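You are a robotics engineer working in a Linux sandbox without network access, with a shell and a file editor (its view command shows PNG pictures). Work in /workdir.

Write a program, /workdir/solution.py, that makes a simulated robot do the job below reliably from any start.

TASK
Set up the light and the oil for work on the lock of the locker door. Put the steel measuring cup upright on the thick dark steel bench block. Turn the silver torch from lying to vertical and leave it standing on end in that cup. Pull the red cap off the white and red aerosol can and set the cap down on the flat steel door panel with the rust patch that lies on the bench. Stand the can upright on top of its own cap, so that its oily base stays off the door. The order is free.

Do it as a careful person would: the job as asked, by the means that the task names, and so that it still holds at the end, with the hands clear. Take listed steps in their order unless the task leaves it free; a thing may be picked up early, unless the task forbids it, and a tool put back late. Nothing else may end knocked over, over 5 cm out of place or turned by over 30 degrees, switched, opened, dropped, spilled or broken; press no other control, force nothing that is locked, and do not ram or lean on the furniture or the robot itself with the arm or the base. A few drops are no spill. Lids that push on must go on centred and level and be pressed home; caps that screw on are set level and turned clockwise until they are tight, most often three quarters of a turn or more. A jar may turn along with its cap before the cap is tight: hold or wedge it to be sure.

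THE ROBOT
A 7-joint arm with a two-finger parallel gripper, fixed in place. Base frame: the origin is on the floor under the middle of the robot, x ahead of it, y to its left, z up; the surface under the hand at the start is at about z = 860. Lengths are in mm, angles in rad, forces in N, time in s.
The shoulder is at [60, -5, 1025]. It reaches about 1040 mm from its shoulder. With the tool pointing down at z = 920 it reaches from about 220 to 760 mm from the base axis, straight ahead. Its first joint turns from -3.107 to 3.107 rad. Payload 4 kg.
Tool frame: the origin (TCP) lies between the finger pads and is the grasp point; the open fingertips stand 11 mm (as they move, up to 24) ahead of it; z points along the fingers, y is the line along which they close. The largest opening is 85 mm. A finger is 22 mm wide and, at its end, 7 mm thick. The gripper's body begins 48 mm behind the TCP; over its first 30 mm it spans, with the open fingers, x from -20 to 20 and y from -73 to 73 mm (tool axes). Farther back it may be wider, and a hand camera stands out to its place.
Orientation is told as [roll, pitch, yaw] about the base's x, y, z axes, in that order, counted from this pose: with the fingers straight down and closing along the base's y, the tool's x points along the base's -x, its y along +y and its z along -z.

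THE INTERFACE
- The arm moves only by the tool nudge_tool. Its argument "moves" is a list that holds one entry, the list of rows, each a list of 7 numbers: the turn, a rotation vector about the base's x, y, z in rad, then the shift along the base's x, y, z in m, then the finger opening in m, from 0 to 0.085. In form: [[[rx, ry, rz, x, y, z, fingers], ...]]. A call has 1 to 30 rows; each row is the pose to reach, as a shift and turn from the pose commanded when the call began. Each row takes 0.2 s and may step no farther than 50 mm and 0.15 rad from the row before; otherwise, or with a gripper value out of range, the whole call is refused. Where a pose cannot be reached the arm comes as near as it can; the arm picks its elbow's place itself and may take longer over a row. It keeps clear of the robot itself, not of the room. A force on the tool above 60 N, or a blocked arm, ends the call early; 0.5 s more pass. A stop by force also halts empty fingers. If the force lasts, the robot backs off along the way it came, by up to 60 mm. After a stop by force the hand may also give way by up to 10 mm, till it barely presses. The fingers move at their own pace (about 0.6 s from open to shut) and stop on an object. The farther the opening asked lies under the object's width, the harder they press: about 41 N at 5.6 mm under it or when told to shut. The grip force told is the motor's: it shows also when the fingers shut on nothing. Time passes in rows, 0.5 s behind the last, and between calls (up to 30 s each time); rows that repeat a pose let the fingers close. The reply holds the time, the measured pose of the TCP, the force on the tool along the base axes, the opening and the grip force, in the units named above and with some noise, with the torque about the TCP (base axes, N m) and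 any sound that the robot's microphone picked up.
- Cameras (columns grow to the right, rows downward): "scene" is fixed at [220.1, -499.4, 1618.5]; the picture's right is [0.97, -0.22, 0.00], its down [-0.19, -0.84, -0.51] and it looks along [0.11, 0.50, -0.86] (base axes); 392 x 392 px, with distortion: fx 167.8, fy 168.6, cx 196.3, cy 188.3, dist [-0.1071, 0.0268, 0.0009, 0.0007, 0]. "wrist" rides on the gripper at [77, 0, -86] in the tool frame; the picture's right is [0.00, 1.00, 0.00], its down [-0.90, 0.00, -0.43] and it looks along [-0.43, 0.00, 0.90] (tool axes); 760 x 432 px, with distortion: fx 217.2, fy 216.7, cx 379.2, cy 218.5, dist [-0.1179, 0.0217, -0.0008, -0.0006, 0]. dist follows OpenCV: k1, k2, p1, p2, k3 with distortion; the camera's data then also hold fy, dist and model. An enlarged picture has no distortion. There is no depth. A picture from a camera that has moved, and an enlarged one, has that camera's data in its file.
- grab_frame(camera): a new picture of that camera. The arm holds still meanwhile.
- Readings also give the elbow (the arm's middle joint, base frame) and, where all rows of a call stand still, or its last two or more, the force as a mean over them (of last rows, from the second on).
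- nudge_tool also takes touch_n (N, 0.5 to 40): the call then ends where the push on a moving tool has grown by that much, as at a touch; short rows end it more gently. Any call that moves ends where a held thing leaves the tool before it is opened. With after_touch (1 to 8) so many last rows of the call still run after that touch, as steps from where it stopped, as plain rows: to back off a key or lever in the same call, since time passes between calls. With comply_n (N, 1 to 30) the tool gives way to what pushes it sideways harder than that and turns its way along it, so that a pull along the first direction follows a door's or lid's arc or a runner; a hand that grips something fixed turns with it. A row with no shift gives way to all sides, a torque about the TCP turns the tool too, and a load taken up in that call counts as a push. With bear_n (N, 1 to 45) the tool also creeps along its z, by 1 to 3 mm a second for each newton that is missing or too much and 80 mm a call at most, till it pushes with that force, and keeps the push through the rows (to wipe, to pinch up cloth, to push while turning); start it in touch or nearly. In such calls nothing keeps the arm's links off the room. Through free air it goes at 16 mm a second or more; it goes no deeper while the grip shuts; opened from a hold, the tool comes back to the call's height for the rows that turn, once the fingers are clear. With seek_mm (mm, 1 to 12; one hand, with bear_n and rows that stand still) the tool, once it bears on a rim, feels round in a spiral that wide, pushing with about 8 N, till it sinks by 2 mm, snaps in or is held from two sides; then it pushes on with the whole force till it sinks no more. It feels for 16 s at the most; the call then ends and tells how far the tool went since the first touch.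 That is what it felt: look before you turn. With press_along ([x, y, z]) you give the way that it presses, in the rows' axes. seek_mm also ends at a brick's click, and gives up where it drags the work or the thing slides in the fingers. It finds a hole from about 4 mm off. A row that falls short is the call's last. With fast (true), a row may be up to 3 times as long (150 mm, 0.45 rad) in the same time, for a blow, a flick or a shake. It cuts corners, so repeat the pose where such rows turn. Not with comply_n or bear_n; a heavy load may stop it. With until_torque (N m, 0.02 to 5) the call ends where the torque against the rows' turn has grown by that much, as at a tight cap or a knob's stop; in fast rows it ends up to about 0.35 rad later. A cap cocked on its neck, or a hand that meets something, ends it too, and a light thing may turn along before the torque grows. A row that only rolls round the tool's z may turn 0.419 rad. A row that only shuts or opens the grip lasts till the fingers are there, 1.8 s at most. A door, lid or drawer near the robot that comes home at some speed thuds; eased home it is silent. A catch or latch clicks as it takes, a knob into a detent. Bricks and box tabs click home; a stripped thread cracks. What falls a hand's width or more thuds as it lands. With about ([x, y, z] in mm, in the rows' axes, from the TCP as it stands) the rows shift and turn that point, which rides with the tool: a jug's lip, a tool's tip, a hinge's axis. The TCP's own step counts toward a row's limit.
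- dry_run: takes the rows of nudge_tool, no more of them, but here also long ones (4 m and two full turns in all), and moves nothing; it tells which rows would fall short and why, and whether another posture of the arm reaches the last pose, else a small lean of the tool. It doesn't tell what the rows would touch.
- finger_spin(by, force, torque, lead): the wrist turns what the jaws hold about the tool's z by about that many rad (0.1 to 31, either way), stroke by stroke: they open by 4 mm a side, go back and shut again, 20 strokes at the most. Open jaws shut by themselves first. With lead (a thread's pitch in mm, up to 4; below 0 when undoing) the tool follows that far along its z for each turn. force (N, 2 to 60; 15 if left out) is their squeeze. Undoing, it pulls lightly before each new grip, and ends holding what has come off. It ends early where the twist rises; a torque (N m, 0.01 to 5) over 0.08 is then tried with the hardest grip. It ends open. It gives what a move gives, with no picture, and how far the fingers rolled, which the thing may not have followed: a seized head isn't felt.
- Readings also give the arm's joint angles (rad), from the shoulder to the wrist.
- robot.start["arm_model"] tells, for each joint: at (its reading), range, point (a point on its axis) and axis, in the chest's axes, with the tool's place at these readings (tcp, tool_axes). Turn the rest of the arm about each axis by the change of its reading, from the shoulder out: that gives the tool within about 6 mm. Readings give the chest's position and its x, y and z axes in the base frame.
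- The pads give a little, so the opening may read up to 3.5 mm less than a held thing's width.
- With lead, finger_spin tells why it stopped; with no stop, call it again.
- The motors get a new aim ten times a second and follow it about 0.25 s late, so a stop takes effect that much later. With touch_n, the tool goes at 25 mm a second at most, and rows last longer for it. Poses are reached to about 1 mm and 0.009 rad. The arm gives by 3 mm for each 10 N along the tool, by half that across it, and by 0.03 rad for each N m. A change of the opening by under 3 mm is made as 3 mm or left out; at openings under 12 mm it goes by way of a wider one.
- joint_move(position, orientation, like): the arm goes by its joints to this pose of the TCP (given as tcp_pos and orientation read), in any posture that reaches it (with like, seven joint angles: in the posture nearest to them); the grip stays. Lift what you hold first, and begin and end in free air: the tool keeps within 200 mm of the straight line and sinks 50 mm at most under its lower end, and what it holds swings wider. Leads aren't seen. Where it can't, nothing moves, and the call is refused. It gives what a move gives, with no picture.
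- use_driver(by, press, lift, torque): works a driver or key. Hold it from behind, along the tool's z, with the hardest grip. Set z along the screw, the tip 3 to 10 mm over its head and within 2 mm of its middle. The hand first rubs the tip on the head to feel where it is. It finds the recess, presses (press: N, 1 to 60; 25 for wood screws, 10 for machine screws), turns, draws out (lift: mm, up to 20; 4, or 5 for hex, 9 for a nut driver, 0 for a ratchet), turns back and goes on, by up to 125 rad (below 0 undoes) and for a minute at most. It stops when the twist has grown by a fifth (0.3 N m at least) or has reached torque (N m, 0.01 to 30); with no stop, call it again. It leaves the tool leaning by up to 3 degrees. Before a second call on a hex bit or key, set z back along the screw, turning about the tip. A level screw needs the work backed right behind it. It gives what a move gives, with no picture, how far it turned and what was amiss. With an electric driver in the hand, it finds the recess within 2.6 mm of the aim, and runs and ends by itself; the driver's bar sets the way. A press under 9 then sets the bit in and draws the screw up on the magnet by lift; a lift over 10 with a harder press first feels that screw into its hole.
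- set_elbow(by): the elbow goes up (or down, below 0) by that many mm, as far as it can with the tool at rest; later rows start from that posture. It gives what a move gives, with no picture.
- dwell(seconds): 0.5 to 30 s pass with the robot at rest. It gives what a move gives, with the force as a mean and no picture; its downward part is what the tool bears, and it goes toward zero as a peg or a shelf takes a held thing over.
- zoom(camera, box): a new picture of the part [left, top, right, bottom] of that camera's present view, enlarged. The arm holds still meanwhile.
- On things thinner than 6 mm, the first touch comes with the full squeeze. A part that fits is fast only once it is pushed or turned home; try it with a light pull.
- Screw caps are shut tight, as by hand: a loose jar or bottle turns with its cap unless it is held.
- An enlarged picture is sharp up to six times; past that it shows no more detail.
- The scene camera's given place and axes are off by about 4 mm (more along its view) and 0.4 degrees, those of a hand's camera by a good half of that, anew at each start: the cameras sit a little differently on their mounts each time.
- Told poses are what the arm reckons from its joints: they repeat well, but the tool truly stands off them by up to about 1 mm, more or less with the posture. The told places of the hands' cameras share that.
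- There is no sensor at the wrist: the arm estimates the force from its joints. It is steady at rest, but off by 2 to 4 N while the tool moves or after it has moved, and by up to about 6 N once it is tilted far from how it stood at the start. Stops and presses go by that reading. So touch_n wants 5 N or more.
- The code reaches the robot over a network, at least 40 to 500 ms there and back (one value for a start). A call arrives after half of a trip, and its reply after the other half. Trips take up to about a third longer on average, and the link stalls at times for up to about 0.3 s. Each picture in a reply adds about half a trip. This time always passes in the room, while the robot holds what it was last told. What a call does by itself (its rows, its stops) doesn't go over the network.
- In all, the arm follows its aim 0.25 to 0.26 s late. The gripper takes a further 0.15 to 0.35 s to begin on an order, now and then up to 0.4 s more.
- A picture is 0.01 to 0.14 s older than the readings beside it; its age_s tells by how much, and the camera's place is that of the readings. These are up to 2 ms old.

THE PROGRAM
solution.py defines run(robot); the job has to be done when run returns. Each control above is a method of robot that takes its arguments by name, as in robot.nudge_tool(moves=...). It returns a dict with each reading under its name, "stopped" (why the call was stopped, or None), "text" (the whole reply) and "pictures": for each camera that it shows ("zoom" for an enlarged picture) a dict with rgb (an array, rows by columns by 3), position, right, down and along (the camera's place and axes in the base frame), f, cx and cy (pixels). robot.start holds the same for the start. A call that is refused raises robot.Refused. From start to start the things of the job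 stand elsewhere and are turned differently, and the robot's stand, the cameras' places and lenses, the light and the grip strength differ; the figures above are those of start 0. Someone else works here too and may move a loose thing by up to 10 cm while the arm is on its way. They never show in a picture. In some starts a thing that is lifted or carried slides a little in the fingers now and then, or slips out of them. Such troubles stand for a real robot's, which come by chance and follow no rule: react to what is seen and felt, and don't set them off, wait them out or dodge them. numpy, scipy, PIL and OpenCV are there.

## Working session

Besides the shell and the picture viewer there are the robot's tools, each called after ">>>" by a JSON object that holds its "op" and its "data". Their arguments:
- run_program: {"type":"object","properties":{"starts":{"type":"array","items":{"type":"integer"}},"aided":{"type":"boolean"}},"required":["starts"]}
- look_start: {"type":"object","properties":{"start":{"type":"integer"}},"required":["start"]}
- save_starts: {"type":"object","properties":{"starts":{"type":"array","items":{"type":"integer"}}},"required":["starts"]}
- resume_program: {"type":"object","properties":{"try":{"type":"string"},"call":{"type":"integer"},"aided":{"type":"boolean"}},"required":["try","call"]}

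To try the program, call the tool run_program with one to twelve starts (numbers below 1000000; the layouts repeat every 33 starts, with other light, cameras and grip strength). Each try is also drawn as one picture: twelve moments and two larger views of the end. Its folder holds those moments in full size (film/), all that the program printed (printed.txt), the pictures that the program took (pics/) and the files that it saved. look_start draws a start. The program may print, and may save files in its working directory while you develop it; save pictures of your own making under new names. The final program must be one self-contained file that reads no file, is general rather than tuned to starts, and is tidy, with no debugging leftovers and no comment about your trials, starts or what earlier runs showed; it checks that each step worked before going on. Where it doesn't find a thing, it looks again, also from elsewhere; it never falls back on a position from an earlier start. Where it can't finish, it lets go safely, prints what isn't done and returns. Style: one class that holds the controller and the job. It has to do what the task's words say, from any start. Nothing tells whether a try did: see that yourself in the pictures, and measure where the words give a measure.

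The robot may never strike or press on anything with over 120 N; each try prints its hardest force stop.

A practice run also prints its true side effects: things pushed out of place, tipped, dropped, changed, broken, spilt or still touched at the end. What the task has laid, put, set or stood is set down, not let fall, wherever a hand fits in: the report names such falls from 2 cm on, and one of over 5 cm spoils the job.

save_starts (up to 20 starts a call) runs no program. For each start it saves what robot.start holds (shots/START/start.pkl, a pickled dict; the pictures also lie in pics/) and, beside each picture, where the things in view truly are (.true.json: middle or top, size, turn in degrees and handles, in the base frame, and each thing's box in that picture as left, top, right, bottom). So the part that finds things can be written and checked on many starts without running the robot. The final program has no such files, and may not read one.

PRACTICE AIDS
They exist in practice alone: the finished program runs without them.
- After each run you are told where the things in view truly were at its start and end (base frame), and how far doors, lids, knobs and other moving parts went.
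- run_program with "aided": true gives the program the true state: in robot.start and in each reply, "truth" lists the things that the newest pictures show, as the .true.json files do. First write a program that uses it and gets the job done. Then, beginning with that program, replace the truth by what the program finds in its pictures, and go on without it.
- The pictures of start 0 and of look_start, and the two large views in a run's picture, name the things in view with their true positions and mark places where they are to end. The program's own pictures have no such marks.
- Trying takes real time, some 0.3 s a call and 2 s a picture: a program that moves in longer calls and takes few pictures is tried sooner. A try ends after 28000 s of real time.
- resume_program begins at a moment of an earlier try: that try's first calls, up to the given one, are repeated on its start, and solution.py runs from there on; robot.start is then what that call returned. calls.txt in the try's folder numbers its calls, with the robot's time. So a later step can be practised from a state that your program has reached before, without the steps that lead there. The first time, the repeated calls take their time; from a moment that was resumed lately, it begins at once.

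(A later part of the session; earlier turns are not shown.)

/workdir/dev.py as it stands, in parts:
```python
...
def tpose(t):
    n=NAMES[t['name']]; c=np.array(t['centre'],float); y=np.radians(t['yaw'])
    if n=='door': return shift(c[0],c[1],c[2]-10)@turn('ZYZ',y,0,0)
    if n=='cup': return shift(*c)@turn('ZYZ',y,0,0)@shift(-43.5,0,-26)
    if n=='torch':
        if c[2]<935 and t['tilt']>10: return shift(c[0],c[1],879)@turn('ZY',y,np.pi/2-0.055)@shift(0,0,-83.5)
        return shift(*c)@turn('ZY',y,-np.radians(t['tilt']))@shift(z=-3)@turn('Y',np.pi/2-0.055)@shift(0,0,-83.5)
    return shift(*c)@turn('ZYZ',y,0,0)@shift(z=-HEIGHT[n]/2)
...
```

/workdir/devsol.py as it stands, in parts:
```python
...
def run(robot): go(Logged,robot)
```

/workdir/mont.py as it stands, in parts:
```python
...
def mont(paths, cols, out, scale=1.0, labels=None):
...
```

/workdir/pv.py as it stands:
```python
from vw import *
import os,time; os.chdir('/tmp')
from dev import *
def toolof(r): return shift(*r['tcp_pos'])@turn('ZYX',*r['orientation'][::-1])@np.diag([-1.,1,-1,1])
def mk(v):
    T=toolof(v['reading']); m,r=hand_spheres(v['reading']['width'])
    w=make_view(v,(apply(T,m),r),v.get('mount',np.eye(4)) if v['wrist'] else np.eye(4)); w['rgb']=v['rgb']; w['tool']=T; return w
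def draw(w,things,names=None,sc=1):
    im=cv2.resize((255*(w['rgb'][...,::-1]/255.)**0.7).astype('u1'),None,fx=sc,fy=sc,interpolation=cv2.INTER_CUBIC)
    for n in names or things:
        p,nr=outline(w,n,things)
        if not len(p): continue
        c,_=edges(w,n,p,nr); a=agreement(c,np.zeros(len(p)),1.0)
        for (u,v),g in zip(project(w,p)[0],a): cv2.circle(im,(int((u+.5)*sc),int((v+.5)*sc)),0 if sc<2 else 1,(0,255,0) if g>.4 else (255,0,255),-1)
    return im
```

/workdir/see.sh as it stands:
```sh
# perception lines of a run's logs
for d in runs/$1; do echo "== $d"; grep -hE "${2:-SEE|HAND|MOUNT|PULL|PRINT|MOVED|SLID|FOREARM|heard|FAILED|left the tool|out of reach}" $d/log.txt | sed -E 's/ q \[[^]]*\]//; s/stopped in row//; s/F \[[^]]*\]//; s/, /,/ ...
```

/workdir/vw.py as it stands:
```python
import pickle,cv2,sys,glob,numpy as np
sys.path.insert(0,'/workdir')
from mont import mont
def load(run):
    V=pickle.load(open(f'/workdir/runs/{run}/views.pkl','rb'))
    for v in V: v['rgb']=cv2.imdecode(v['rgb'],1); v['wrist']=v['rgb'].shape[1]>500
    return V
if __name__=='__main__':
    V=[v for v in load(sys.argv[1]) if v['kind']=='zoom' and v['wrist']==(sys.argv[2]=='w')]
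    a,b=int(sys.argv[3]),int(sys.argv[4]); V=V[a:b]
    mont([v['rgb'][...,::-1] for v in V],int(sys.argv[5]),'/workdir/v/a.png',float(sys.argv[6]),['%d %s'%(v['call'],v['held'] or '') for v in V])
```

>>> {"op": "run_program", "data": {"starts": [3,5,2,10], "aided": true}}

```text
start 3: the program ran to its end; ended at 782 s after 328 calls; force stops 0; side effects: none; picture: runs/020_start3/film.png
truly, at the start (base frame, mm): measuring cup middle [524.0, 108.0, 886.0], turned -147.0 degrees; steel bench block middle [153.0, 464.0, 885.0], turned 42.0 degrees; torch middle [649.0, -89.0, 882.0], turned 99.0 degrees; penetrating oil can middle [438.0, 223.0, 941.0], turned 25.0 degrees; locker box door panel middle [501.0, 539.0, 870.0], turned -47.0 degrees; lid middle [438.0, 223.0, 1013.0], turned 25.0 degrees
truly, at the end (base frame, mm): measuring cup middle [173.0, 502.0, 936.0], turned 63.0 degrees; steel bench block middle [153.0, 464.0, 885.0], turned 42.0 degrees; torch middle [153.0, 463.0, 997.0], turned 144.0 degrees; locker box door panel middle [501.0, 539.0, 870.0], turned -47.0 degrees; lid middle [501.0, 541.0, 903.0], turned 42.0 degrees; sanding block middle [297.0, 721.0, 875.0], turned 40.0 degrees
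truly, parts that move: middle bench drawer slides from 0 (shut) to 320 (open) mm: 0 at the start, 0 to 0 on the way, 0 at the end; locker box door stop turns from -45 (shut) to 60 (open) degrees: 40 at the start, 40 to 40 on the way, 40 at the end; left bench drawer slides from 0 (shut) to 320 (open) mm: 0 at the start, 0 to 0 on the way, 0 at the end; locker box door lock barrel turns from 0 (shut) to 360 (open) degrees: -0 at the start, -0 to -0 on the way, 0 at the end; locker box hinge turns from 0 (shut) to 95 (open) degrees: 0 at the start, 0 to 0 on the way, 0 at the end; left fixing tab turns from 0 (shut) to 60 (open) degrees: 50 at the start, 50 to 50 on the way, 50 at the end; right bench drawer slides from 0 (shut) to 320 (open) mm: 0 at the start, 0 to 0 on the way, 0 at the end
While moving the can: the fingers cannot get round the can
While moving the can: the fingers cannot get round the can
While moving the can: the fingers cannot get round the can
While moving the can: the fingers cannot get round the can
While moving the can: the fingers cannot get round the can
Not done: the can does not stand on the cap.

start 5: the program ran to its end; ended at 957 s after 358 calls; force stops 0; side effects: lubricant can tipped; picture: runs/020_start5/film.png
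truly, at the start (base frame, mm): measuring cup middle [499.0, 105.0, 886.0], turned -102.0 degrees; steel bench block middle [172.0, 493.0, 885.0], turned -104.0 degrees; torch middle [784.0, -166.0, 882.0], turned -58.0 degrees; penetrating oil can middle [416.0, 216.0, 941.0], turned 3.0 degrees; locker box door panel middle [466.0, 503.0, 870.0], turned -47.0 degrees; lid middle [416.0, 216.0, 1013.0], turned 3.0 degrees
truly, at the end (base frame, mm): measuring cup middle [181.0, 534.0, 936.0], turned 78.0 degrees; steel bench block middle [172.0, 493.0, 885.0], turned -104.0 degrees; torch middle [173.0, 490.0, 997.0], turned 143.0 degrees; penetrating oil can middle [358.0, 321.0, 893.0], turned 31.0 degrees; locker box door panel middle [466.0, 503.0, 870.0], turned -47.0 degrees; lid middle [466.0, 504.0, 903.0], turned 47.0 degrees; sanding block middle [262.0, 686.0, 875.0], turned 40.0 degrees; cotton rag middle [532.0, 790.0, 873.0], its own corners [[536.0, 794.0, 861.0], [622.0, 800.0, 861.0], [580.0, 745.0, 865.0], [409.0, 762.0, 862.0]], 43% lying open
truly, parts that move: locker box door stop turns from -45 (shut) to 60 (open) degrees: 40 at the start, 40 to 40 on the way, 40 at the end; middle bench drawer slides from 0 (shut) to 320 (open) mm: 0 at the start, 0 to 0 on the way, 0 at the end; locker box hinge turns from 0 (shut) to 95 (open) degrees: 0 at the start, 0 to 0 on the way, 0 at the end; left bench drawer slides from 0 (shut) to 320 (open) mm: 0 at the start, 0 to 0 on the way, 0 at the end; left fixing tab turns from 0 (shut) to 60 (open) degrees: 50 at the start, 50 to 50 on the way, 50 at the end; locker box door lock barrel turns from 0 (shut) to 360 (open) degrees: -0 at the start, -0 to -0 on the way, -0 at the end; locker box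 door lock bolt slides from 0 (shut) to 11 (open) mm: -0 at the start, -0 to -0 on the way, -0 at the end; right bench drawer slides from 0 (shut) to 320 (open) mm: 0 at the start, 0 to 0 on the way, 0 at the end
While moving the can: the fingers cannot get round the can
While moving the can: the fingers cannot get round the can
While moving the can: the fingers cannot get round the can
While moving the can: the fingers cannot get round the can
While moving the can: the fingers cannot get round the can
While moving the torch: the torch has left the fingers
While moving the torch: the torch has left the fingers
Not done: the can does not stand on the cap.

start 2: the program ran to its end; ended at 748 s after 351 calls; force stops 0; side effects: none; picture: runs/020_start2/film.png
truly, at the start (base frame, mm): measuring cup middle [511.0, 148.0, 886.0], turned -65.0 degrees; steel bench block middle [124.0, 544.0, 885.0], turned -118.0 degrees; torch middle [794.0, -176.0, 882.0], turned 44.0 degrees; penetrating oil can middle [409.0, 253.0, 941.0], turned -62.0 degrees; locker box door panel middle [466.0, 574.0, 870.0], turned -47.0 degrees; lid middle [409.0, 253.0, 1013.0], turned -62.0 degrees
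truly, at the end (base frame, mm): measuring cup middle [139.0, 583.0, 936.0], turned 71.0 degrees; steel bench block middle [124.0, 544.0, 885.0], turned -118.0 degrees; torch middle [796.0, -176.0, 882.0], turned 45.0 degrees; penetrating oil can middle [407.0, 253.0, 941.0], turned -60.0 degrees; locker box door panel middle [466.0, 574.0, 870.0], turned -47.0 degrees; lid middle [490.0, 548.0, 903.0], turned -57.0 degrees; steel offcut middle [864.0, 20.0, 866.0], turned -40.0 degrees; screwdriver middle [787.0, 213.0, 872.0], turned 35.0 degrees; vice jaw middle [990.0, -495.0, 930.0], slid to 0.0 (shut 0.0, open 80.0); vice screw bar middle [937.0, -548.0, 906.0], turned to 0.0 degrees (shut 0.0, open 200.0); wire brush middle [1163.0, -194.0, 880.0], turned -41.0 degrees; kinked steel strip middle [1073.0, 115.0, 862.0], turned -45.0 degrees; bent end of the strip middle [1117.0, 71.0, 871.0], turned to 35.0 degrees (shut 0.0, open 60.0)
truly, parts that move: locker box door stop turns from -45 (shut) to 60 (open) degrees: 40 at the start, 40 to 40 on the way, 40 at the end; middle bench drawer slides from 0 (shut) to 320 (open) mm: 0 at the start, 0 to 0 on the way, 0 at the end; left bench drawer slides from 0 (shut) to 320 (open) mm: 0 at the start, 0 to 0 on the way, 0 at the end; locker box hinge turns from 0 (shut) to 95 (open) degrees: 0 at the start, 0 to 0 on the way, 0 at the end; locker box door lock barrel turns from 0 (shut) to 360 (open) degrees: -0 at the start, -0 to -0 on the way, 0 at the end; left fixing tab turns from 0 (shut) to 60 (open) degrees: 50 at the start, 50 to 50 on the way, 50 at the end; locker box door lock bolt slides from 0 (shut) to 11 (open) mm: 0 at the start, 0 to 0 on the way, 0 at the end; vice jaw slides from 0 (shut)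 to 80 (open) mm: 0 at the start, 0 to 0 on the way, 0 at the end
While moving the can: the fingers cannot get round the can
While moving the can: the fingers cannot get round the can
While moving the can: the fingers cannot get round the can
While moving the can: the fingers cannot get round the can
While moving the can: the fingers cannot get round the can
While moving the torch: the arm stopped in row 3: the arm was blocked (forearm on something outside); the commanded pose is now the measured one
While moving the torch: the arm stopped in row 4: the arm was blocked (forearm on something outside); the commanded pose is now the measured one
While moving the torch: the arm stopped in row 4: the arm was blocked (forearm on something outside); the commanded pose is now the measured one
While moving the torch: the arm stopped in row 4: the arm was blocked (forearm on something outside); the commanded pose is now the measured one
While moving the torch: the arm stopped in row 4: the arm was blocked; the commanded pose is now the measured one
Not done: the can does not stand on the cap.
Not done: the torch does not stand on the cup.

start 10: the program ran to its end; ended at 312 s after 197 calls; force stops 0; side effects: none; picture: runs/020_start10/film.png
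truly, at the start (base frame, mm): measuring cup middle [428.0, 110.0, 886.0], turned 57.0 degrees; steel bench block middle [270.0, 392.0, 885.0], turned -115.0 degrees; torch middle [534.0, 2.0, 882.0], turned 23.0 degrees; penetrating oil can middle [274.0, 192.0, 941.0], turned 31.0 degrees; locker box door panel middle [395.0, 574.0, 870.0], turned -47.0 degrees; lid middle [274.0, 192.0, 1013.0], turned 31.0 degrees
truly, at the end (base frame, mm): measuring cup middle [280.0, 433.0, 936.0], turned 77.0 degrees; steel bench block middle [270.0, 392.0, 885.0], turned -115.0 degrees; torch middle [272.0, 391.0, 997.0], turned 127.0 degrees; penetrating oil can middle [274.0, 193.0, 941.0], turned 31.0 degrees; locker box door panel middle [395.0, 574.0, 870.0], turned -47.0 degrees; lid middle [392.0, 576.0, 903.0], turned 32.0 degrees; spare locker key middle [491.0, 371.0, 862.0], turned 25.0 degrees; screw tray middle [590.0, 308.0, 869.0], turned -45.0 degrees; locker box door stop middle [548.0, 630.0, 985.0], turned to 40.0 degrees (shut -45.0, open 60.0); screwdriver middle [716.0, 213.0, 872.0], turned 35.0 degrees; locker box hinge middle [734.0, 444.0, 985.0], turned to 0.0 degrees (shut 0.0, open 95.0)
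truly, parts that move: middle bench drawer slides from 0 (shut) to 320 (open) mm: 0 at the start, 0 to 0 on the way, 0 at the end; left bench drawer slides from 0 (shut) to 320 (open) mm: 0 at the start, 0 to 0 on the way, 0 at the end; locker box door stop turns from -45 (shut) to 60 (open) degrees: 40 at the start, 40 to 40 on the way, 40 at the end; left fixing tab turns from 0 (shut) to 60 (open) degrees: 50 at the start, 50 to 50 on the way, 50 at the end; locker box hinge turns from 0 (shut) to 95 (open) degrees: 0 at the start, 0 to 0 on the way, 0 at the end; locker box door lock barrel turns from 0 (shut) to 360 (open) degrees: -0 at the start, -0 to -0 on the way, 0 at the end; right fixing tab turns from 0 (shut) to 60 (open) degrees: 50 at the start, 50 to 50 on the way, 50 at the end; right bench drawer slides from 0 (shut) to 320 (open) mm: 0 at the start, 0 to 0 on the way, 0 at the end
While moving the can: the fingers cannot get round the can
While moving the can: there is no grip for the can
While moving the can: the fingers cannot get round the can
While moving the can: there is no grip for the can
While moving the can: the fingers cannot get round the can
Not done: the can does not stand on the cap.
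```

```bash
cd /workdir && python sm.py 020
```

```text
020_start2 cap0.59chec door0.75put block0.70carr cup0.35carr torch0.48appr can0.24appr pop1@1006.9 PULL [0.023 0.166] 
   SEE take.approach can 0.24 m0.19 err [1.1,0.3,-0.5] 0 UNSEEN 
   SEE take.approach can 0.26 m0.21 err [0.5,-0.1,-0.5] 0 UNSEEN 
   SEE take.approach can 0.27 m0.22 err [0.2,0.2,-0.5] 0 UNSEEN 
   SEE take.approach can 0.27 m0.05 err [0.5,0.3,-0.5] 0 UNSEEN 
   SEE take.approach can 0.28 m0.23 err [0.3,0.1,-0.5] 0 UNSEEN 
   PRINT While moving the can: the fingers cannot get round the can 
   SEE take.approach can 0.28 m0.24 err [0.1,-0.0,-0.5] 0 UNSEEN 
   SEE take.approach can 0.25 m0.20 err [0.2,-0.1,-0.5] 0 UNSEEN 
   SEE take.approach can 0.26 m0.21 err [0.3,-0.1,-0.5] 0 UNSEEN 
   SEE take.approach can 0.26 m0.05 err [0.0,-0.3,-0.5] 0 UNSEEN 
   SEE take.approach can 0.27 m0.22 err [0.3,-0.1,-0.5] 0 UNSEEN 
   PRINT While moving the can: the fingers cannot get round the can 
   SEE take.approach can 0.27 m0.05 err [0.6,0.5,-0.5] 0 UNSEEN 
   SEE take.approach can 0.27 m0.24 err [0.4,0.0,-0.5] 0 UNSEEN
020_start3 cap0.55chec door0.69put block0.88chec cup0.37chec torch0.38chec can0.24appr pop2@1006.8 PULL [0.032 0.2  ] 
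   SEE take.approach can 0.24 m0.21 err [-1.0,0.4,-0.5] 0 UNSEEN 
   SEE take.approach can 0.29 m0.09 err [-0.8,1.0,-0.5] 0 UNSEEN 
   SEE take.approach can 0.29 m0.26 err [-1.2,1.1,-0.5] 0 UNSEEN 
   SEE take.approach can 0.29 m0.27 err [-1.1,1.0,-0.5] 0 UNSEEN 
   SEE take.approach can 0.29 m0.07 err [-1.3,1.3,-0.5] 0 UNSEEN 
   PRINT While moving the can: the fingers cannot get round the can 
   SEE take.approach can 0.29 m0.26 err [-1.1,0.7,-0.5] 0 UNSEEN 
   SEE take.approach can 0.29 m0.07 err [-1.0,1.2,-0.5] 0 UNSEEN 
   SEE take.approach can 0.30 m0.28 err [-0.9,1.0,-0.5] 0 UNSEEN 
   SEE take.approach can 0.29 m0.28 err [-1.2,1.0,-0.5] 0 UNSEEN 
   SEE take.approach can 0.28 m0.27 err [-1.1,1.1,-0.5] 0 UNSEEN 
   PRINT While moving the can: the fingers cannot get round the can 
   SEE take.approach can 0.30 m0.09 err [-1.0,1.1,-0.5] 0 UNSEEN 
   SEE take.approach can 0.28 m0.27 err [-1.1,0.9,-0.5] 0 UNSEEN
020_start5 cap0.60chec door0.82put block0.77carr cup0.47chec torch0.32chec can0.20appr 
   SEE survey torch 0.58 m0.16 err [10.1,-11.9,-0.0] 1 WRONG pop1@1007.0 PULL [0.025 0.178] 
   SEE take.approach can 0.34 m0.03 err [10.0,-15.3,-0.5] 0 WRONG 
   SEE take.approach can 0.20 m0.09 err [10.0,-15.3,-0.5] 0 WRONG UNSEEN 
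   SEE take.approach can 0.31 m0.28 err [10.0,-15.3,-0.5] 0 WRONG UNSEEN 
   SEE take.approach can 0.29 m0.06 err [-0.3,1.3,-0.5] 0 UNSEEN 
   SEE take.approach can 0.29 m0.07 err [-0.7,1.4,-0.5] 0 UNSEEN 
   SEE take.approach can 0.28 m0.06 err [-0.6,1.6,-0.5] 0 UNSEEN 
   PRINT While moving the can: the fingers cannot get round the can 
   SEE take.approach can 0.29 m0.08 err [-0.5,1.2,-0.5] 0 UNSEEN 
   SEE take.approach can 0.28 m0.06 err [-0.4,1.5,-0.5] 0 UNSEEN 
   SEE take.approach can 0.29 m0.06 err [-0.6,1.2,-0.5] 0 UNSEEN 
   SEE take.approach can 0.28 m0.07 err [-0.4,1.5,-0.5] 0 UNSEEN 
   SEE take.approach can 0.28 m0.07 err [-0.5,1.5,-0.5] 0 UNSEEN 
   PRINT While moving the can: the fingers cannot get round the can
020_start10 cap0.48surv door0.43surv block0.60surv cup0.48carr torch0.49chec can0.16appr 
   SEE survey cap 0.48 m0.62 err [1.4,6.0,0.0] 0 WRONG 
   SEE survey cup 0.50 m0.24 err [2.0,7.6,0.0] 1 WRONG pop1@1007.1 PULL [0.016 0.171] 
   SEE take.approach can 0.40 m0.28 err [12.4,-10.5,-0.5] 0 WRONG 
   SEE take.approach can 0.17 m0.08 err [12.4,-10.5,-0.5] 0 WRONG UNSEEN 
   SEE take.approach can 0.38 m0.32 err [11.1,-9.4,-0.5] 0 WRONG 
   SEE take.approach can 0.17 m0.15 err [11.1,-9.4,-0.5] 0 WRONG UNSEEN 
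   SEE take.approach can 0.39 m0.33 err [11.8,-10.1,-0.5] 0 WRONG 
   SEE take.approach can 0.16 m0.15 err [11.8,-10.1,-0.5] 0 WRONG UNSEEN 
   SEE take.approach can 0.40 m0.35 err [11.4,-9.6,-0.5] 0 WRONG 
   SEE take.approach can 0.17 m0.08 err [11.4,-9.6,-0.5] 0 WRONG UNSEEN 
   SEE take.approach can 0.37 m0.30 err [11.7,-10.0,-0.5] 0 WRONG 
   SEE take.approach can 0.17 m0.10 err [11.7,-10.0,-0.5] 0 WRONG UNSEEN 
   PRINT While moving the can: the fingers cannot get round the can 
   SEE recover.search can 0.48 m0.10 err [196.8,355.3,-28.5] 90 WRONG/workdir/sm.py:15: DeprecationWarning: 'count' is passed as positional argument
  elif 'MOVED' in l and (not re.search(r'(grip|release) fingers',l) or max(map(abs,eval(re.search(r'MOVED \w+ (\[.*?\])',l)[1])))>5): out.append('\n   '+re.sub(r'\[.*?\] +w.*?MOVED','MOVED',l,1)[:130])
```

```bash
cd /workdir && cat > ov.py <<'E'
# overlay of the program's belief (at the next picture) or the truth on chosen pictures: run:call:name[:t]
from pv import *
ims=[];lab=[]; cache={}
for a in sys.argv[2:]:
    run,call,name,*o=a.split(':'); V=cache.setdefault(run,None) or [v for v in load(run) if v['wrist'] and v['kind']=='zoom']; cache[run]=V
    i=min(range(len(V)),key=lambda i:abs(V[i]['call']-int(call))); v=V[i]; w=mk(v)
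    th={n:tpose(t) for n,t in v['truth'].items()} if o else V[min(i+1,len(V)-1)]['things']
    if not o and v['held'] and v['held'] in th and i+1<len(V): th=dict(th); th[v['held']]=w['tool']@np.linalg.inv(toolof(V[i+1]['reading']))@th[v['held']]
    im=draw(w,th,name.split(','),2); ims.append(im[:760,330:1190]); lab.append('%s %d'%(run[4:],v['call']))
mont(ims,int(sys.argv[1]),'/workdir/v/a.png',min(1,2.1/int(sys.argv[1])),lab)
E
grep -B1 -m3 "SEE take.approach can" runs/020_start{2,5,10}/log.txt | grep zoom | cut -c1-50; grep -B4 -A1 -m2 "blocked" runs/020_start2/log.txt | cut -c1-190
```

```text
runs/020_start2/log.txt-40 zoom wrist 
runs/020_start2/log.txt-48 zoom wrist 
runs/020_start2/log.txt-56 zoom wrist 
runs/020_start5/log.txt-38 zoom wrist 
runs/020_start5/log.txt-40 zoom wrist 
runs/020_start5/log.txt-43 zoom wrist 
runs/020_start10/log.txt-38 zoom wrist 
runs/020_start10/log.txt-40 zoom wrist 
runs/020_start10/log.txt-43 zoom wrist 
319 zoom wrist | torch in hand [-3. -0.  4.] y82 t90
  HAND put torch 0.15 err [-9.3, -0.3, 0.0] 3 WRONG
320 t691 go put straight [137, 540, 1066.9] q [0.2, 1.6, -1.7, 1.6, 0.0, 0.8, 1.5] F [-1, 1, 0] w 29.7 35  | torch in hand [-3. -0.  5.] y92 t90 FOREARM -41 the forearm leant on something, u
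321 t692 go put straight [138, 540, 1063.5] q [0.2, 1.6, -1.7, 1.6, 0.0, 0.8, 1.5] F [0, 0, 1] w 29.7 35 stopped in row 3: the arm wa | torch in hand [-3. -0.  4.] y-174 t89 FOREARM -40 the 
PRINT While moving the torch: the arm stopped in row 3: the arm was blocked (forearm on something outside); the commanded pose is now the measured one
322 t695 t carry go_to_see travel [307, 594, 1065.1] q [0.4, 1.6, -1.7, 0.8, -0.0, 1.5, 1.5] F [-2, 2, 0] w 29.7 35  | torch in hand [-4. -0.  5.] y54 t90 MOVED can [10, 7, -3] dy0 t0 FOREAR
--
325 zoom wrist | torch in hand [-3.  0.  5.] y92 t90
  HAND put torch 0.29 err [0.8, -4.2, -1.1] 3
326 t699 go put straight [129, 543, 1065.9] q [0.2, 1.6, -1.6, 1.6, 0.0, 0.8, 1.5] F [0, 0, -1] w 29.7 35  | torch in hand [-3. -0.  5.] y138 t88 MOVED can [3, 4, -1] dy1 t5 FOREARM -30 the 
327 t701 go put straight [128, 544, 1048.1] q [0.2, 1.6, -1.6, 1.6, 0.0, 0.8, 1.6] F [0, 1, 1] w 29.7 35 stopped in row 4: the arm wa | torch in hand [-2. -0.  5.] y179 t86 MOVED can [-5, -4
PRINT While moving the torch: the arm stopped in row 4: the arm was blocked (forearm on something outside); the commanded pose is now the measured one
328 t703 t carry go_to_see travel [296, 596, 1066.7] q [0.4, 1.6, -1.6, 0.8, 0.0, 1.4, 1.5] F [-1, 2, 0] w 29.7 35  | torch in hand [-3. -1.  5.] y146 t88 MOVED can [12, 6, -4] dy0 t0 FOREAR
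```

View /workdir/runs/020_start2/film.png

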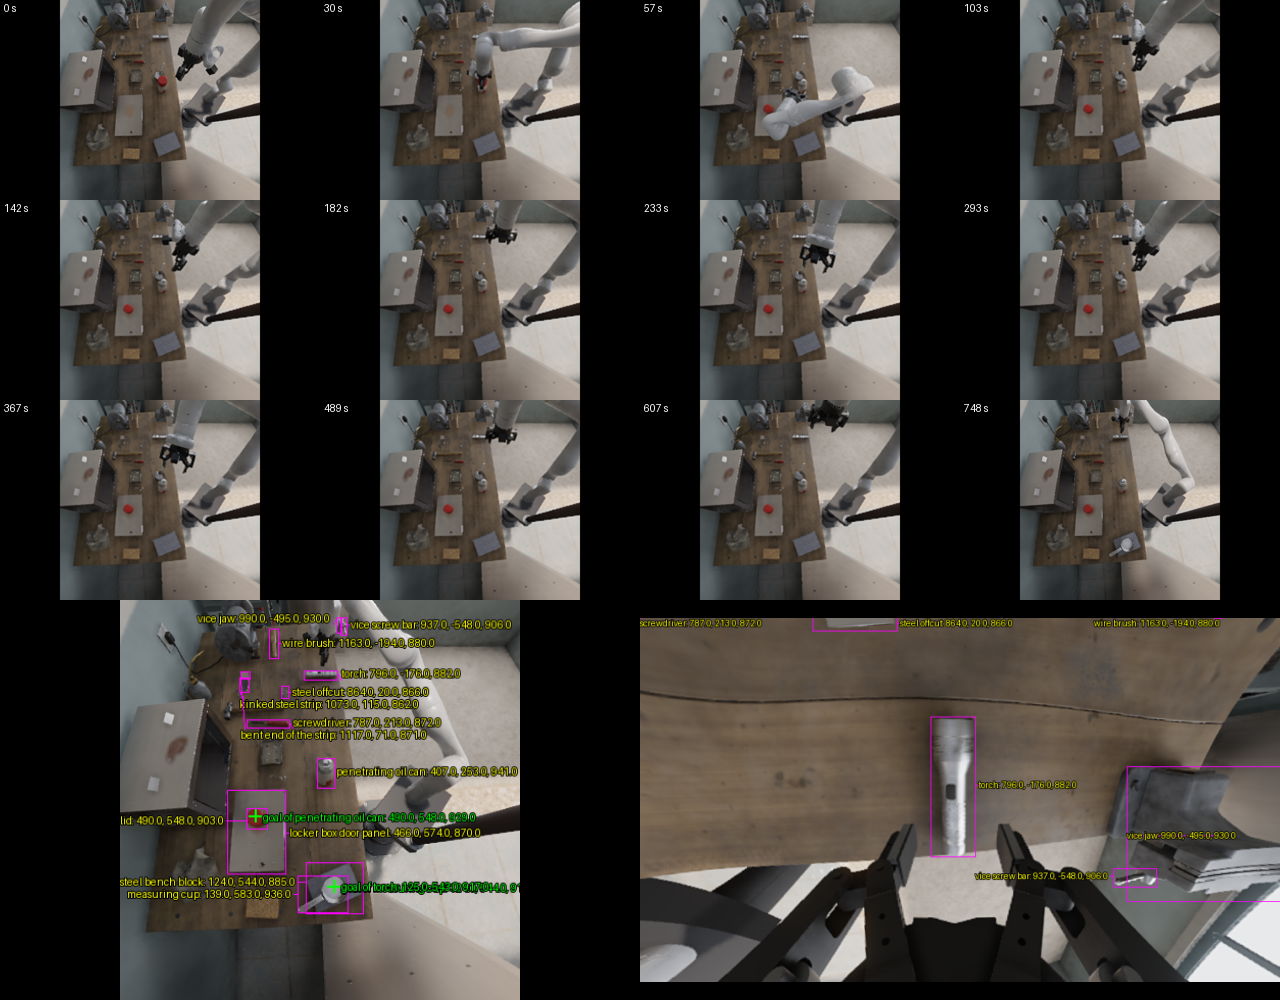

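```bash
cd /workdir && for s in 2 3 10; do echo "== $s"; grep -E "travel|unwind" runs/020_start$s/log.txt | sed -E 's/.* q \[([^]]*)\].*/\1/' | awk -F, '{printf "%s", $3}'; echo; done; grep -E "travel" runs/020_start3/log.txt | tail -5 | cut -c1-110; python ov.py 3 020_start2:40:can 020_start2:36:can 020_start5:38:can 020_start10:38:can 020_start10:40:can 020_start10:36:can:t
```

```text
== 2
 0.0 0.0 0.2 0.3 -0.1 -0.1 -0.0 -0.0 -0.1 -0.2 -0.1 -0.4 -0.5 -0.4 -0.3 -0.4 -0.5 -0.4 -0.4 -0.3 -0.4 -0.4 -0.3 -0.4 -0.5 -0.4 -0.3 -0.7 -0.6 -0.5 -0.3 -0.5 -0.4 -0.3 -0.4 -0.5 -0.4 -0.3 -0.3 -0.5 -0.4 -0.3 -0.4 -0.5 -0.4 -0.3 -0.3 -0.5 -0.4 -0.3 -0.7 -0.6 -0.5 -0.3 -0.4 -0.4 -0.3 -0.3 -0.5 -0.4 -0.3 -0.4 -0.5 -0.4 -0.3 -0.4 -0.5 -0.4 -0.3 -0.3 -0.5 -0.4 -0.3 -0.7 -0.6 -0.5 -0.3 -0.5 -0.4 -0.3 -0.4 -0.5 -0.4 -0.3 -0.4 -0.5 -0.4 -0.3 -0.4 -0.5 -0.4 -0.3 -0.4 -0.5 -0.4 -0.3 -0.8 -0.6 -0.5 -0.4 -0.5 -0.4 -0.3 -0.3 -0.5 -0.4 -0.3 -0.4 -0.5 -0.4 -0.3 -0.3 -0.5 -0.4 -0.3 -0.4 -0.5 -0.4 -0.3 -0.8 -0.6 -0.5 -0.6 -1.0 -1.0 -1.0 -0.8 -1.4 -1.7 -1.7 -1.7 -1.6 -1.6 -1.6 -1.6 -1.6 -1.6 -1.6 -1.0 -0.6
== 3
 -0.0 0.0 0.2 0.3 -0.0 -0.1 -0.1 -0.0 -0.1 -0.1 -0.0 -0.5 -0.6 -0.5 -0.4 -0.5 -0.6 -0.5 -0.4 -0.5 -0.6 -0.5 -0.4 -0.5 -0.6 -0.5 -0.4 -0.9 -0.7 -0.6 -0.4 -0.6 -0.5 -0.4 -0.4 -0.6 -0.5 -0.4 -0.5 -0.6 -0.5 -0.4 -0.4 -0.6 -0.5 -0.4 -0.4 -0.6 -0.5 -0.4 -0.9 -0.7 -0.6 -0.4 -0.5 -0.5 -0.4 -0.4 -0.6 -0.5 -0.4 -0.5 -0.6 -0.5 -0.4 -0.5 -0.6 -0.5 -0.4 -0.5 -0.6 -0.5 -0.4 -0.9 -0.7 -0.6 -0.5 -0.6 -0.5 -0.4 -0.5 -0.6 -0.5 -0.4 -0.4 -0.6 -0.5 -0.4 -0.5 -0.6 -0.5 -0.4 -0.5 -0.6 -0.5 -0.4 -0.9 -0.7 -0.6 -0.4 -0.6 -0.5 -0.4 -0.4 -0.6 -0.5 -0.4 -0.5 -0.6 -0.5 -0.4 -0.4 -0.6 -0.5 -0.4 -0.5 -0.6 -0.5 -0.4 -0.9 -0.7 -0.6 -0.6 -1.2 -1.5 -0.5 -0.4 -0.9 -1.1
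== 10
 -0.0 -0.0 0.1 0.3 -0.1 -0.1 -0.4 -0.4 -0.4 -0.4 -0.4 -0.1 -0.2 -0.1 -0.6 -0.3 0.1 -0.6 -0.6 -0.6 -0.6 -0.6 -0.2 -0.2 -0.1 -0.7 -0.4 -0.0 -0.7 -0.7 -0.7 -0.7 -0.7 -0.2 -0.2 -0.1 -0.0 -0.3 -0.1 -1.0 -1.2
294 t724 t carry go_to_see travel [138, 432, 979.9] q [0.6, 0.8, -1.5, 1.7, 0.9, 1.4, 0.5] F [0, -1, -2] w 5.2
305 t744 take approach travel [628, 52, 989.3] q [0.0, 0.7, -0.5, 1.2, 0.7, 1.4, -1.5] F [1, 0, 1] w 58.0 0  
306 t745 take approach travel [646, -48, 978.1] q [-0.1, 0.7, -0.4, 1.1, 0.6, 1.4, -1.8] F [3, 2, 1] w 58.0 0 
317 t765 t carry go_to_see travel [326, 390, 1121.8] q [0.1, 0.7, -0.9, 1.1, -0.2, 1.6, -1.5] F [1, 1, -5] w 2
318 t768 t carry go_to_see travel [164, 461, 1071.9] q [0.2, 0.9, -1.1, 1.6, -0.5, 1.2, -1.3] F [-1, -2, -6] w
```

View /workdir/v/a.png

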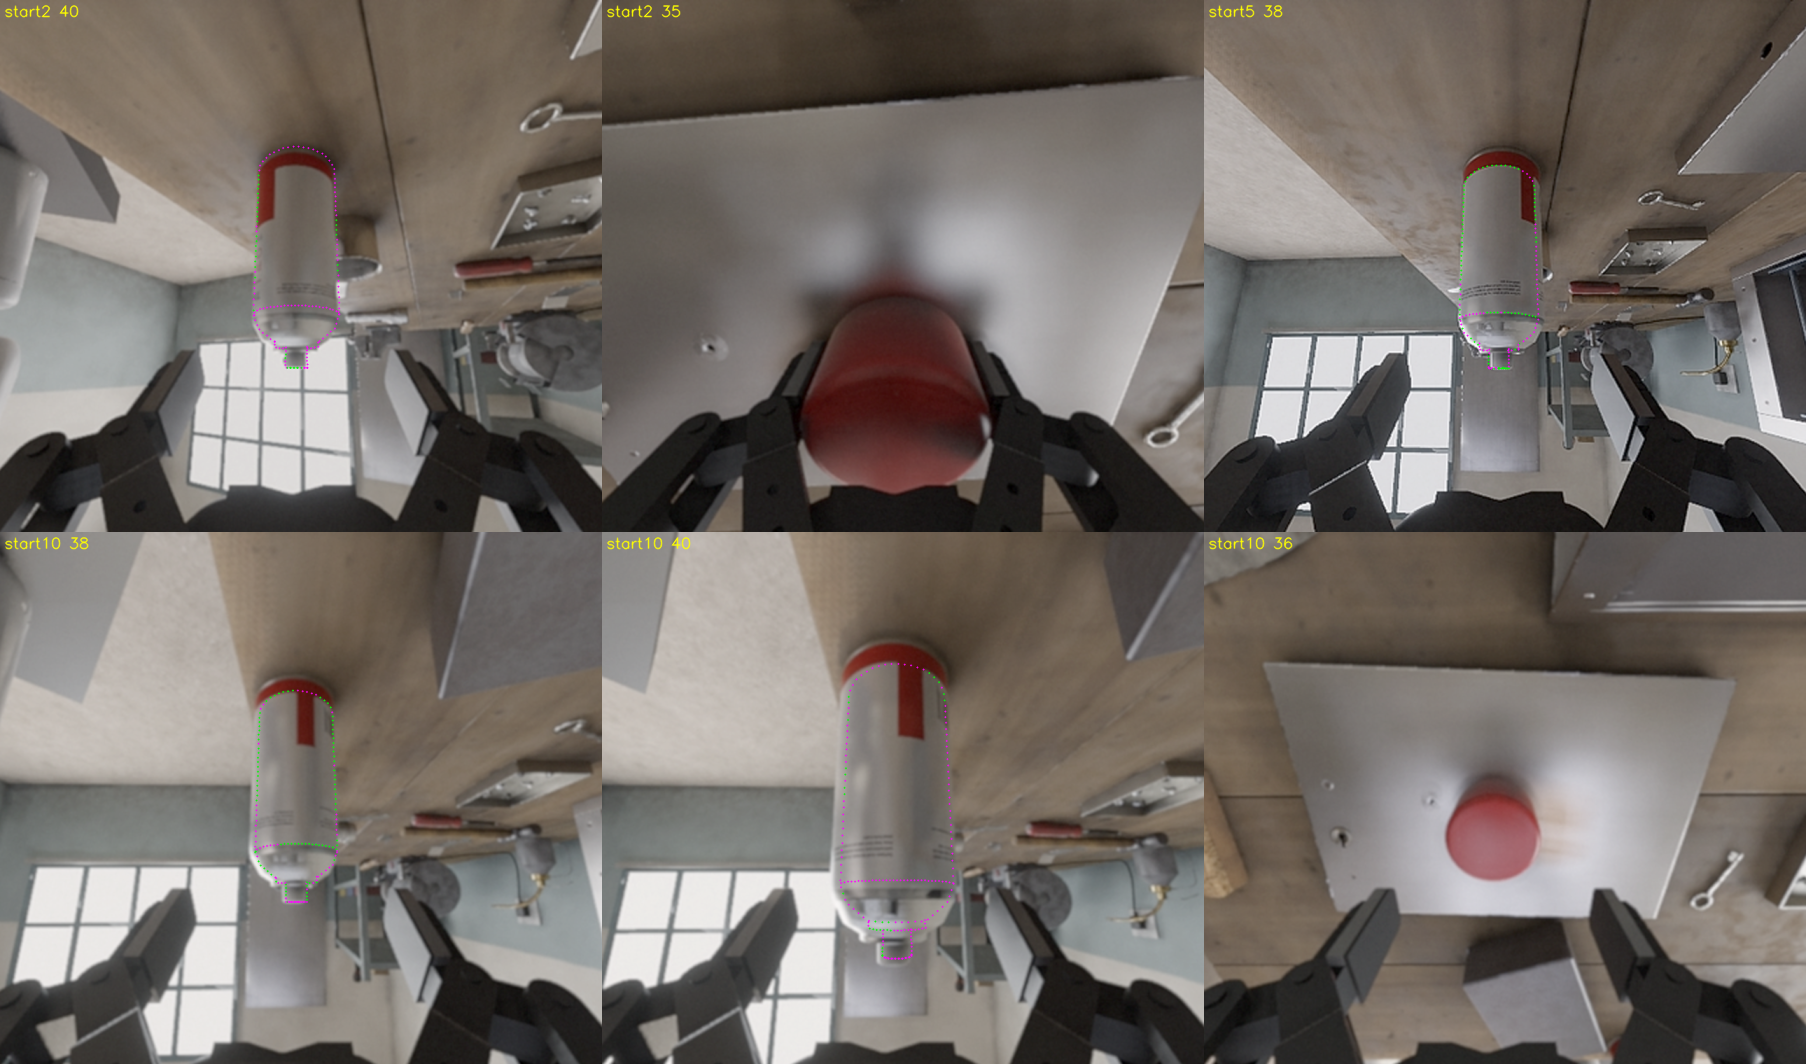

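```bash
cd /workdir && cat parts/a_head.py parts/b_shapes.py
```

```text
"""Sets up the torch and the oil can for work on the locker door.

Lengths are in mm and angles in rad. A pose is a 4 x 4 matrix in the base frame.
"""
import cv2
import numpy as np
from scipy.ndimage import gaussian_filter1d
from scipy.spatial.transform import Rotation

BENCH = 860.0
SHOULDER = np.array([60.0, 0.0, 1025.0])
UPPER_ARM, FOREARM, HAND = 420.8, 314.4, 309.5
JOINT_LOW = np.array([-2.9, -0.6, 0.17, -2.6, 0.25, -2.85])    # without the elbow's swivel
JOINT_HIGH = np.array([2.9, 2.0, 2.45, 2.6, 2.0, 2.85])
OPEN = 85.0
TOUCH = 6.0
LIFT = 62.0         # how far a thing is raised before it is carried
CLUTTER = 40.0      # height that small things on the bench may have
TO_CABINET = 315.0  # free room from the middle of the door panel to the cabinet on its left
TO_LOCKER = 140.0   # and to the locker box behind it
SURE = 0.36         # the evidence from which a thing counts as found
FAINT = 0.12        # and that which will do where it is known to be


def shift(x=0.0, y=0.0, z=0.0):
    pose = np.eye(4)
    pose[:3, 3] = x, y, z
    return pose


def turn(axes, *angles):
    """Pose (or poses) turned about its own axes, one after the other."""
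    pose = np.eye(4)
    for axis, angle in zip(axes, angles):
        i, j = {"X": (1, 2), "Y": (2, 0), "Z": (0, 1)}[axis]
        step = np.tile(np.eye(4), np.shape(angle) + (1, 1))
        step[..., i, i] = step[..., j, j] = np.cos(angle)
        step[..., j, i] = np.sin(angle)
        step[..., i, j] = -np.sin(angle)
        pose = pose @ step
    return pose


def facing(heading, tilt=0.0):
    """Tool pointing down, swung by tilt towards heading, with the camera on that side."""
    return turn("ZYZ", heading, np.pi - tilt, np.pi)


def apply(pose, points):
    return points @ np.swapaxes(pose[..., :3, :3], -1, -2) + pose[..., None, :3, 3]


def twisted(twist):
    """The pose that is shifted by the first three numbers and turned by the last three."""
    return shift(*twist[:3]) @ turn("XYZ", *twist[3:])


def around(count):
    return np.arange(count) * 2 * np.pi / count


def azimuth(point):
    return np.arctan2(point[1] - SHOULDER[1], point[0] - SHOULDER[0])


def gap(a, b):
    """Shift and turn between two poses."""
    return (np.linalg.norm(a[:3, 3] - b[:3, 3]),
            Rotation.from_matrix(a[:3, :3] @ b[:3, :3].T).magnitude())


def between(a, b, step, angle):
    """Even steps from one pose to another, none longer than step or turning more than angle."""
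    count = int(np.max(np.divide(gap(a, b), (step, angle)))) + 1
    swing = Rotation.from_matrix(a[:3, :3].T @ b[:3, :3]).as_rotvec()
    shares = np.arange(1, count + 1) / count
    poses = a + shares[:, None, None] * (b - a)
    poses[:, :3, :3] = a[:3, :3] @ Rotation.from_rotvec(shares[:, None] * swing).as_matrix()
    return list(poses)


def level(pose):
    """The turn of a pose about the vertical alone."""
    return turn("Z", np.arctan2(pose[1, 0], pose[0, 0]))


def joints_of(poses):
    """The six joint angles that reach the poses with the elbow straight up."""
    wrist = poses[..., :3, 3] - HAND * poses[..., :3, 2] - SHOULDER
    cosine = ((wrist ** 2).sum(-1) - UPPER_ARM ** 2 - FOREARM ** 2) / (2 * UPPER_ARM * FOREARM)
    base = np.arctan2(wrist[..., 1], wrist[..., 0])
    elbow = np.arccos(np.clip(cosine, -1, 1))
    shoulder = (np.arctan2(np.hypot(wrist[..., 0], wrist[..., 1]), wrist[..., 2])
                - np.arctan2(FOREARM * np.sin(elbow), UPPER_ARM + FOREARM * np.cos(elbow)))
    rest = np.swapaxes(turn("ZY", base, shoulder + elbow), -1, -2) @ poses
    return np.stack([base, shoulder, elbow, -np.arctan2(rest[..., 1, 2], rest[..., 0, 2]),
                     np.arccos(np.clip(rest[..., 2, 2], -1, 1)),
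                     -np.arctan2(-rest[..., 2, 1], rest[..., 2, 0])], -1)


def pose_of(joints):
    base, shoulder, elbow, twist, bend, roll = np.moveaxis(joints, -1, 0)
    return (shift(*SHOULDER) @ turn("ZY", base, shoulder) @ shift(z=UPPER_ARM)
            @ turn("Y", elbow) @ shift(z=FOREARM)
            @ turn("ZYZ", -twist, bend, np.pi - roll) @ shift(z=HAND))


def lathe(*profile):
    """A convex round part, from pairs of height and radius. One pair gives a ring."""
    return np.array([(r * np.cos(a), r * np.sin(a), z) for z, r in profile for a in around(48)])


def box(xs, ys, zs):
    return np.array([(x, y, z) for x in xs for y in ys for z in zs], float)


# Each thing is a list of convex parts, with its origin in the middle of its base.
SHAPES = {
    "cap": [lathe((0, 32.3), (42.5, 32), (46, 28.5))],
    "can": [lathe((0, 32.5), (122, 32.5), (132, 29), (142, 17)), lathe((122, 32.5)),
            lathe((138, 16), (146, 16)), lathe((140, 8), (161, 8)), lathe((161, 8))],
    "cup": [lathe((0, 35), (52, 39.3)), lathe((52, 39.3)), box((30, 126), (-8.5, 8.5), (50, 51))],
    "torch": [lathe((0.5, 12.5), (18, 14.2), (115, 14.2)), lathe((95, 11), (122, 21), (164, 21.2), (166, 20))],
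    "block": [box((-79.4, 79.4), (-54.4, 54.4), (0, 50)), box((-79.4, 79.4), (-54.4, 54.4), (50,))],
    "door": [box((-153.5, 153.5), (-100.5, 100.5), (19, 20))],
}
POINTS = {name: np.vstack(parts) for name, parts in SHAPES.items()}
HEIGHT = {name: points[:, 2].max() for name, points in POINTS.items()}
CAP_SEAT = 130.0    # height of the cap's edge on the can
CAP_GRIP = 16.3     # height of the TCP over that edge at which the fingertips bear on the can
CAP_TRIES = (-0.2, -0.7, -1.1, -1.5, 4, 0.4, -0.5, -1.0, -1.9, 4, -2.3, -2.8, 4)   # offsets from that height
SLABS = ("block", "door")
RESTS = {   # the ways in which each thing may rest on a level surface
    "cap": [shift(), shift(z=32.2) @ turn("Y", np.pi / 2)],
    "can": [shift(), shift(z=32.5) @ turn("Y", np.pi / 2)],
    "torch": [shift(z=14.4) @ turn("Y", np.pi / 2 - 0.055)],
    "cup": [shift()], "block": [shift()], "door": [shift()],
}
# For each thing to be moved, in order: what it ends on, how high over that one's base, how far
# from its middle at most, the height to come in at, the opening to come with, the least width held.
SUPPORT = {"cap": "door", "can": "cap", "cup": "block", "torch": "cup"}
SEAT = {"cap": 20.0, "can": 46.0, "cup": 50.0, "torch": 5.0}
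PLAY = {"cap": 125.0, "can": 7.0, "cup": 18.0, "torch": 22.0}
OVER = {"cap": 45.0, "can": 25.0, "cup": 30.0, "torch": 65.0}
OPENING = {"cap": OPEN, "can": OPEN, "cup": 34.0, "torch": 58.0}
WIDTH = {"cap": 42.0, "can": 50.0, "cup": 1.5, "torch": 20.0}


def upright(pose):
    return pose[2, 2] > 0.7


def middle_of(name, pose):
    return apply(pose, np.array([[0, 0, HEIGHT[name] / 2]]))[0]


def apart(name, a, b):
    """How far a thing has moved between two poses."""
    points = POINTS[name] if name in SLABS + ("cup",) else np.array([[0, 0, 0], [0, 0, HEIGHT[name]]])
    return np.linalg.norm(apply(a, points) - apply(b, points), axis=-1).max()


def hand_spheres(opening):
    """Middles and radii of spheres that fill the hand, in the tool frame."""
    half = opening / 2
    tip = 24.0 - 13.0 * (opening / OPEN) ** 2.5
    side = [(x, half + 3.5, tip - back, 4.5) for x in (-7, 0, 7) for back in (4, 11)]
    side += [(x, half + 5, tip - back, 7) for x in (-5, 5) for back in (20, 30)]
    side += [(0, half + 12, tip - 44, 15), (0, 12 + 0.7 * half, -48, 20), (0, 32 + 0.65 * half, -62, 19),
             (87, 25, -106, 28), (58, 24, -165, 34)]
    middle = [(0, 0, -76, 30), (-40, 0, -92, 16), (-40, 0, -108, 16), (87, 0, -106, 28)]
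    middle += [(0, 0, z, 48) for z in (-125, -170, -215, -260)] + [(0, 0, -310, 58)]
    spheres = np.array(middle + side + [(x, -y, z, r) for x, y, z, r in side], float)
    return spheres[:, :3], spheres[:, 3]


def distance_to(name, pose, points):
    """Distance of points from a thing; below zero inside it."""
    local = (points - pose[:3, 3]) @ pose[:3, :3]
    distance = np.inf
    for part in SHAPES[name]:
        low, high = part.min(0), part.max(0)
        if high[2] == low[2]:
            continue
        outside = np.abs(local - (low + high) / 2) - (high - low) / 2
        if len(part) > 8:
            radius = np.interp(local[..., 2], part[::48, 2], part[::48, 0])
            outside = np.stack([np.hypot(local[..., 0], local[..., 1]) - radius, outside[..., 2]], -1)
        distance = np.minimum(distance, np.linalg.norm(np.maximum(outside, 0), axis=-1)
                              + np.minimum(outside.max(-1), 0))
    return distance


def hidden(eye, points, spheres, things):
    """Which points are hidden from the eye by spheres or things."""
    length = np.linalg.norm(points - eye, axis=-1, keepdims=True)
    rays = (points - eye) / length
    middles, radii = spheres[0] - eye, spheres[1]
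    reach = (middles ** 2).sum(-1) - radii ** 2
    ahead = rays @ middles.T
    blocked = ((ahead ** 2 > reach) & (ahead > 0) & (ahead < length + radii / 2) & (reach > 300)).any(-1)
    for name, pose in things.items():
        way = points[..., None, :] - rays[..., None, :] * (length * np.geomspace(0.004, 0.9, 48))[..., None]
        blocked |= distance_to(name, pose, way).min(-1) < -0.7
    return blocked


def options(pairs):
    """Poses and their costs as two arrays."""
    poses, costs = zip(*pairs)
    return np.array(poses), np.array(costs, float)
```

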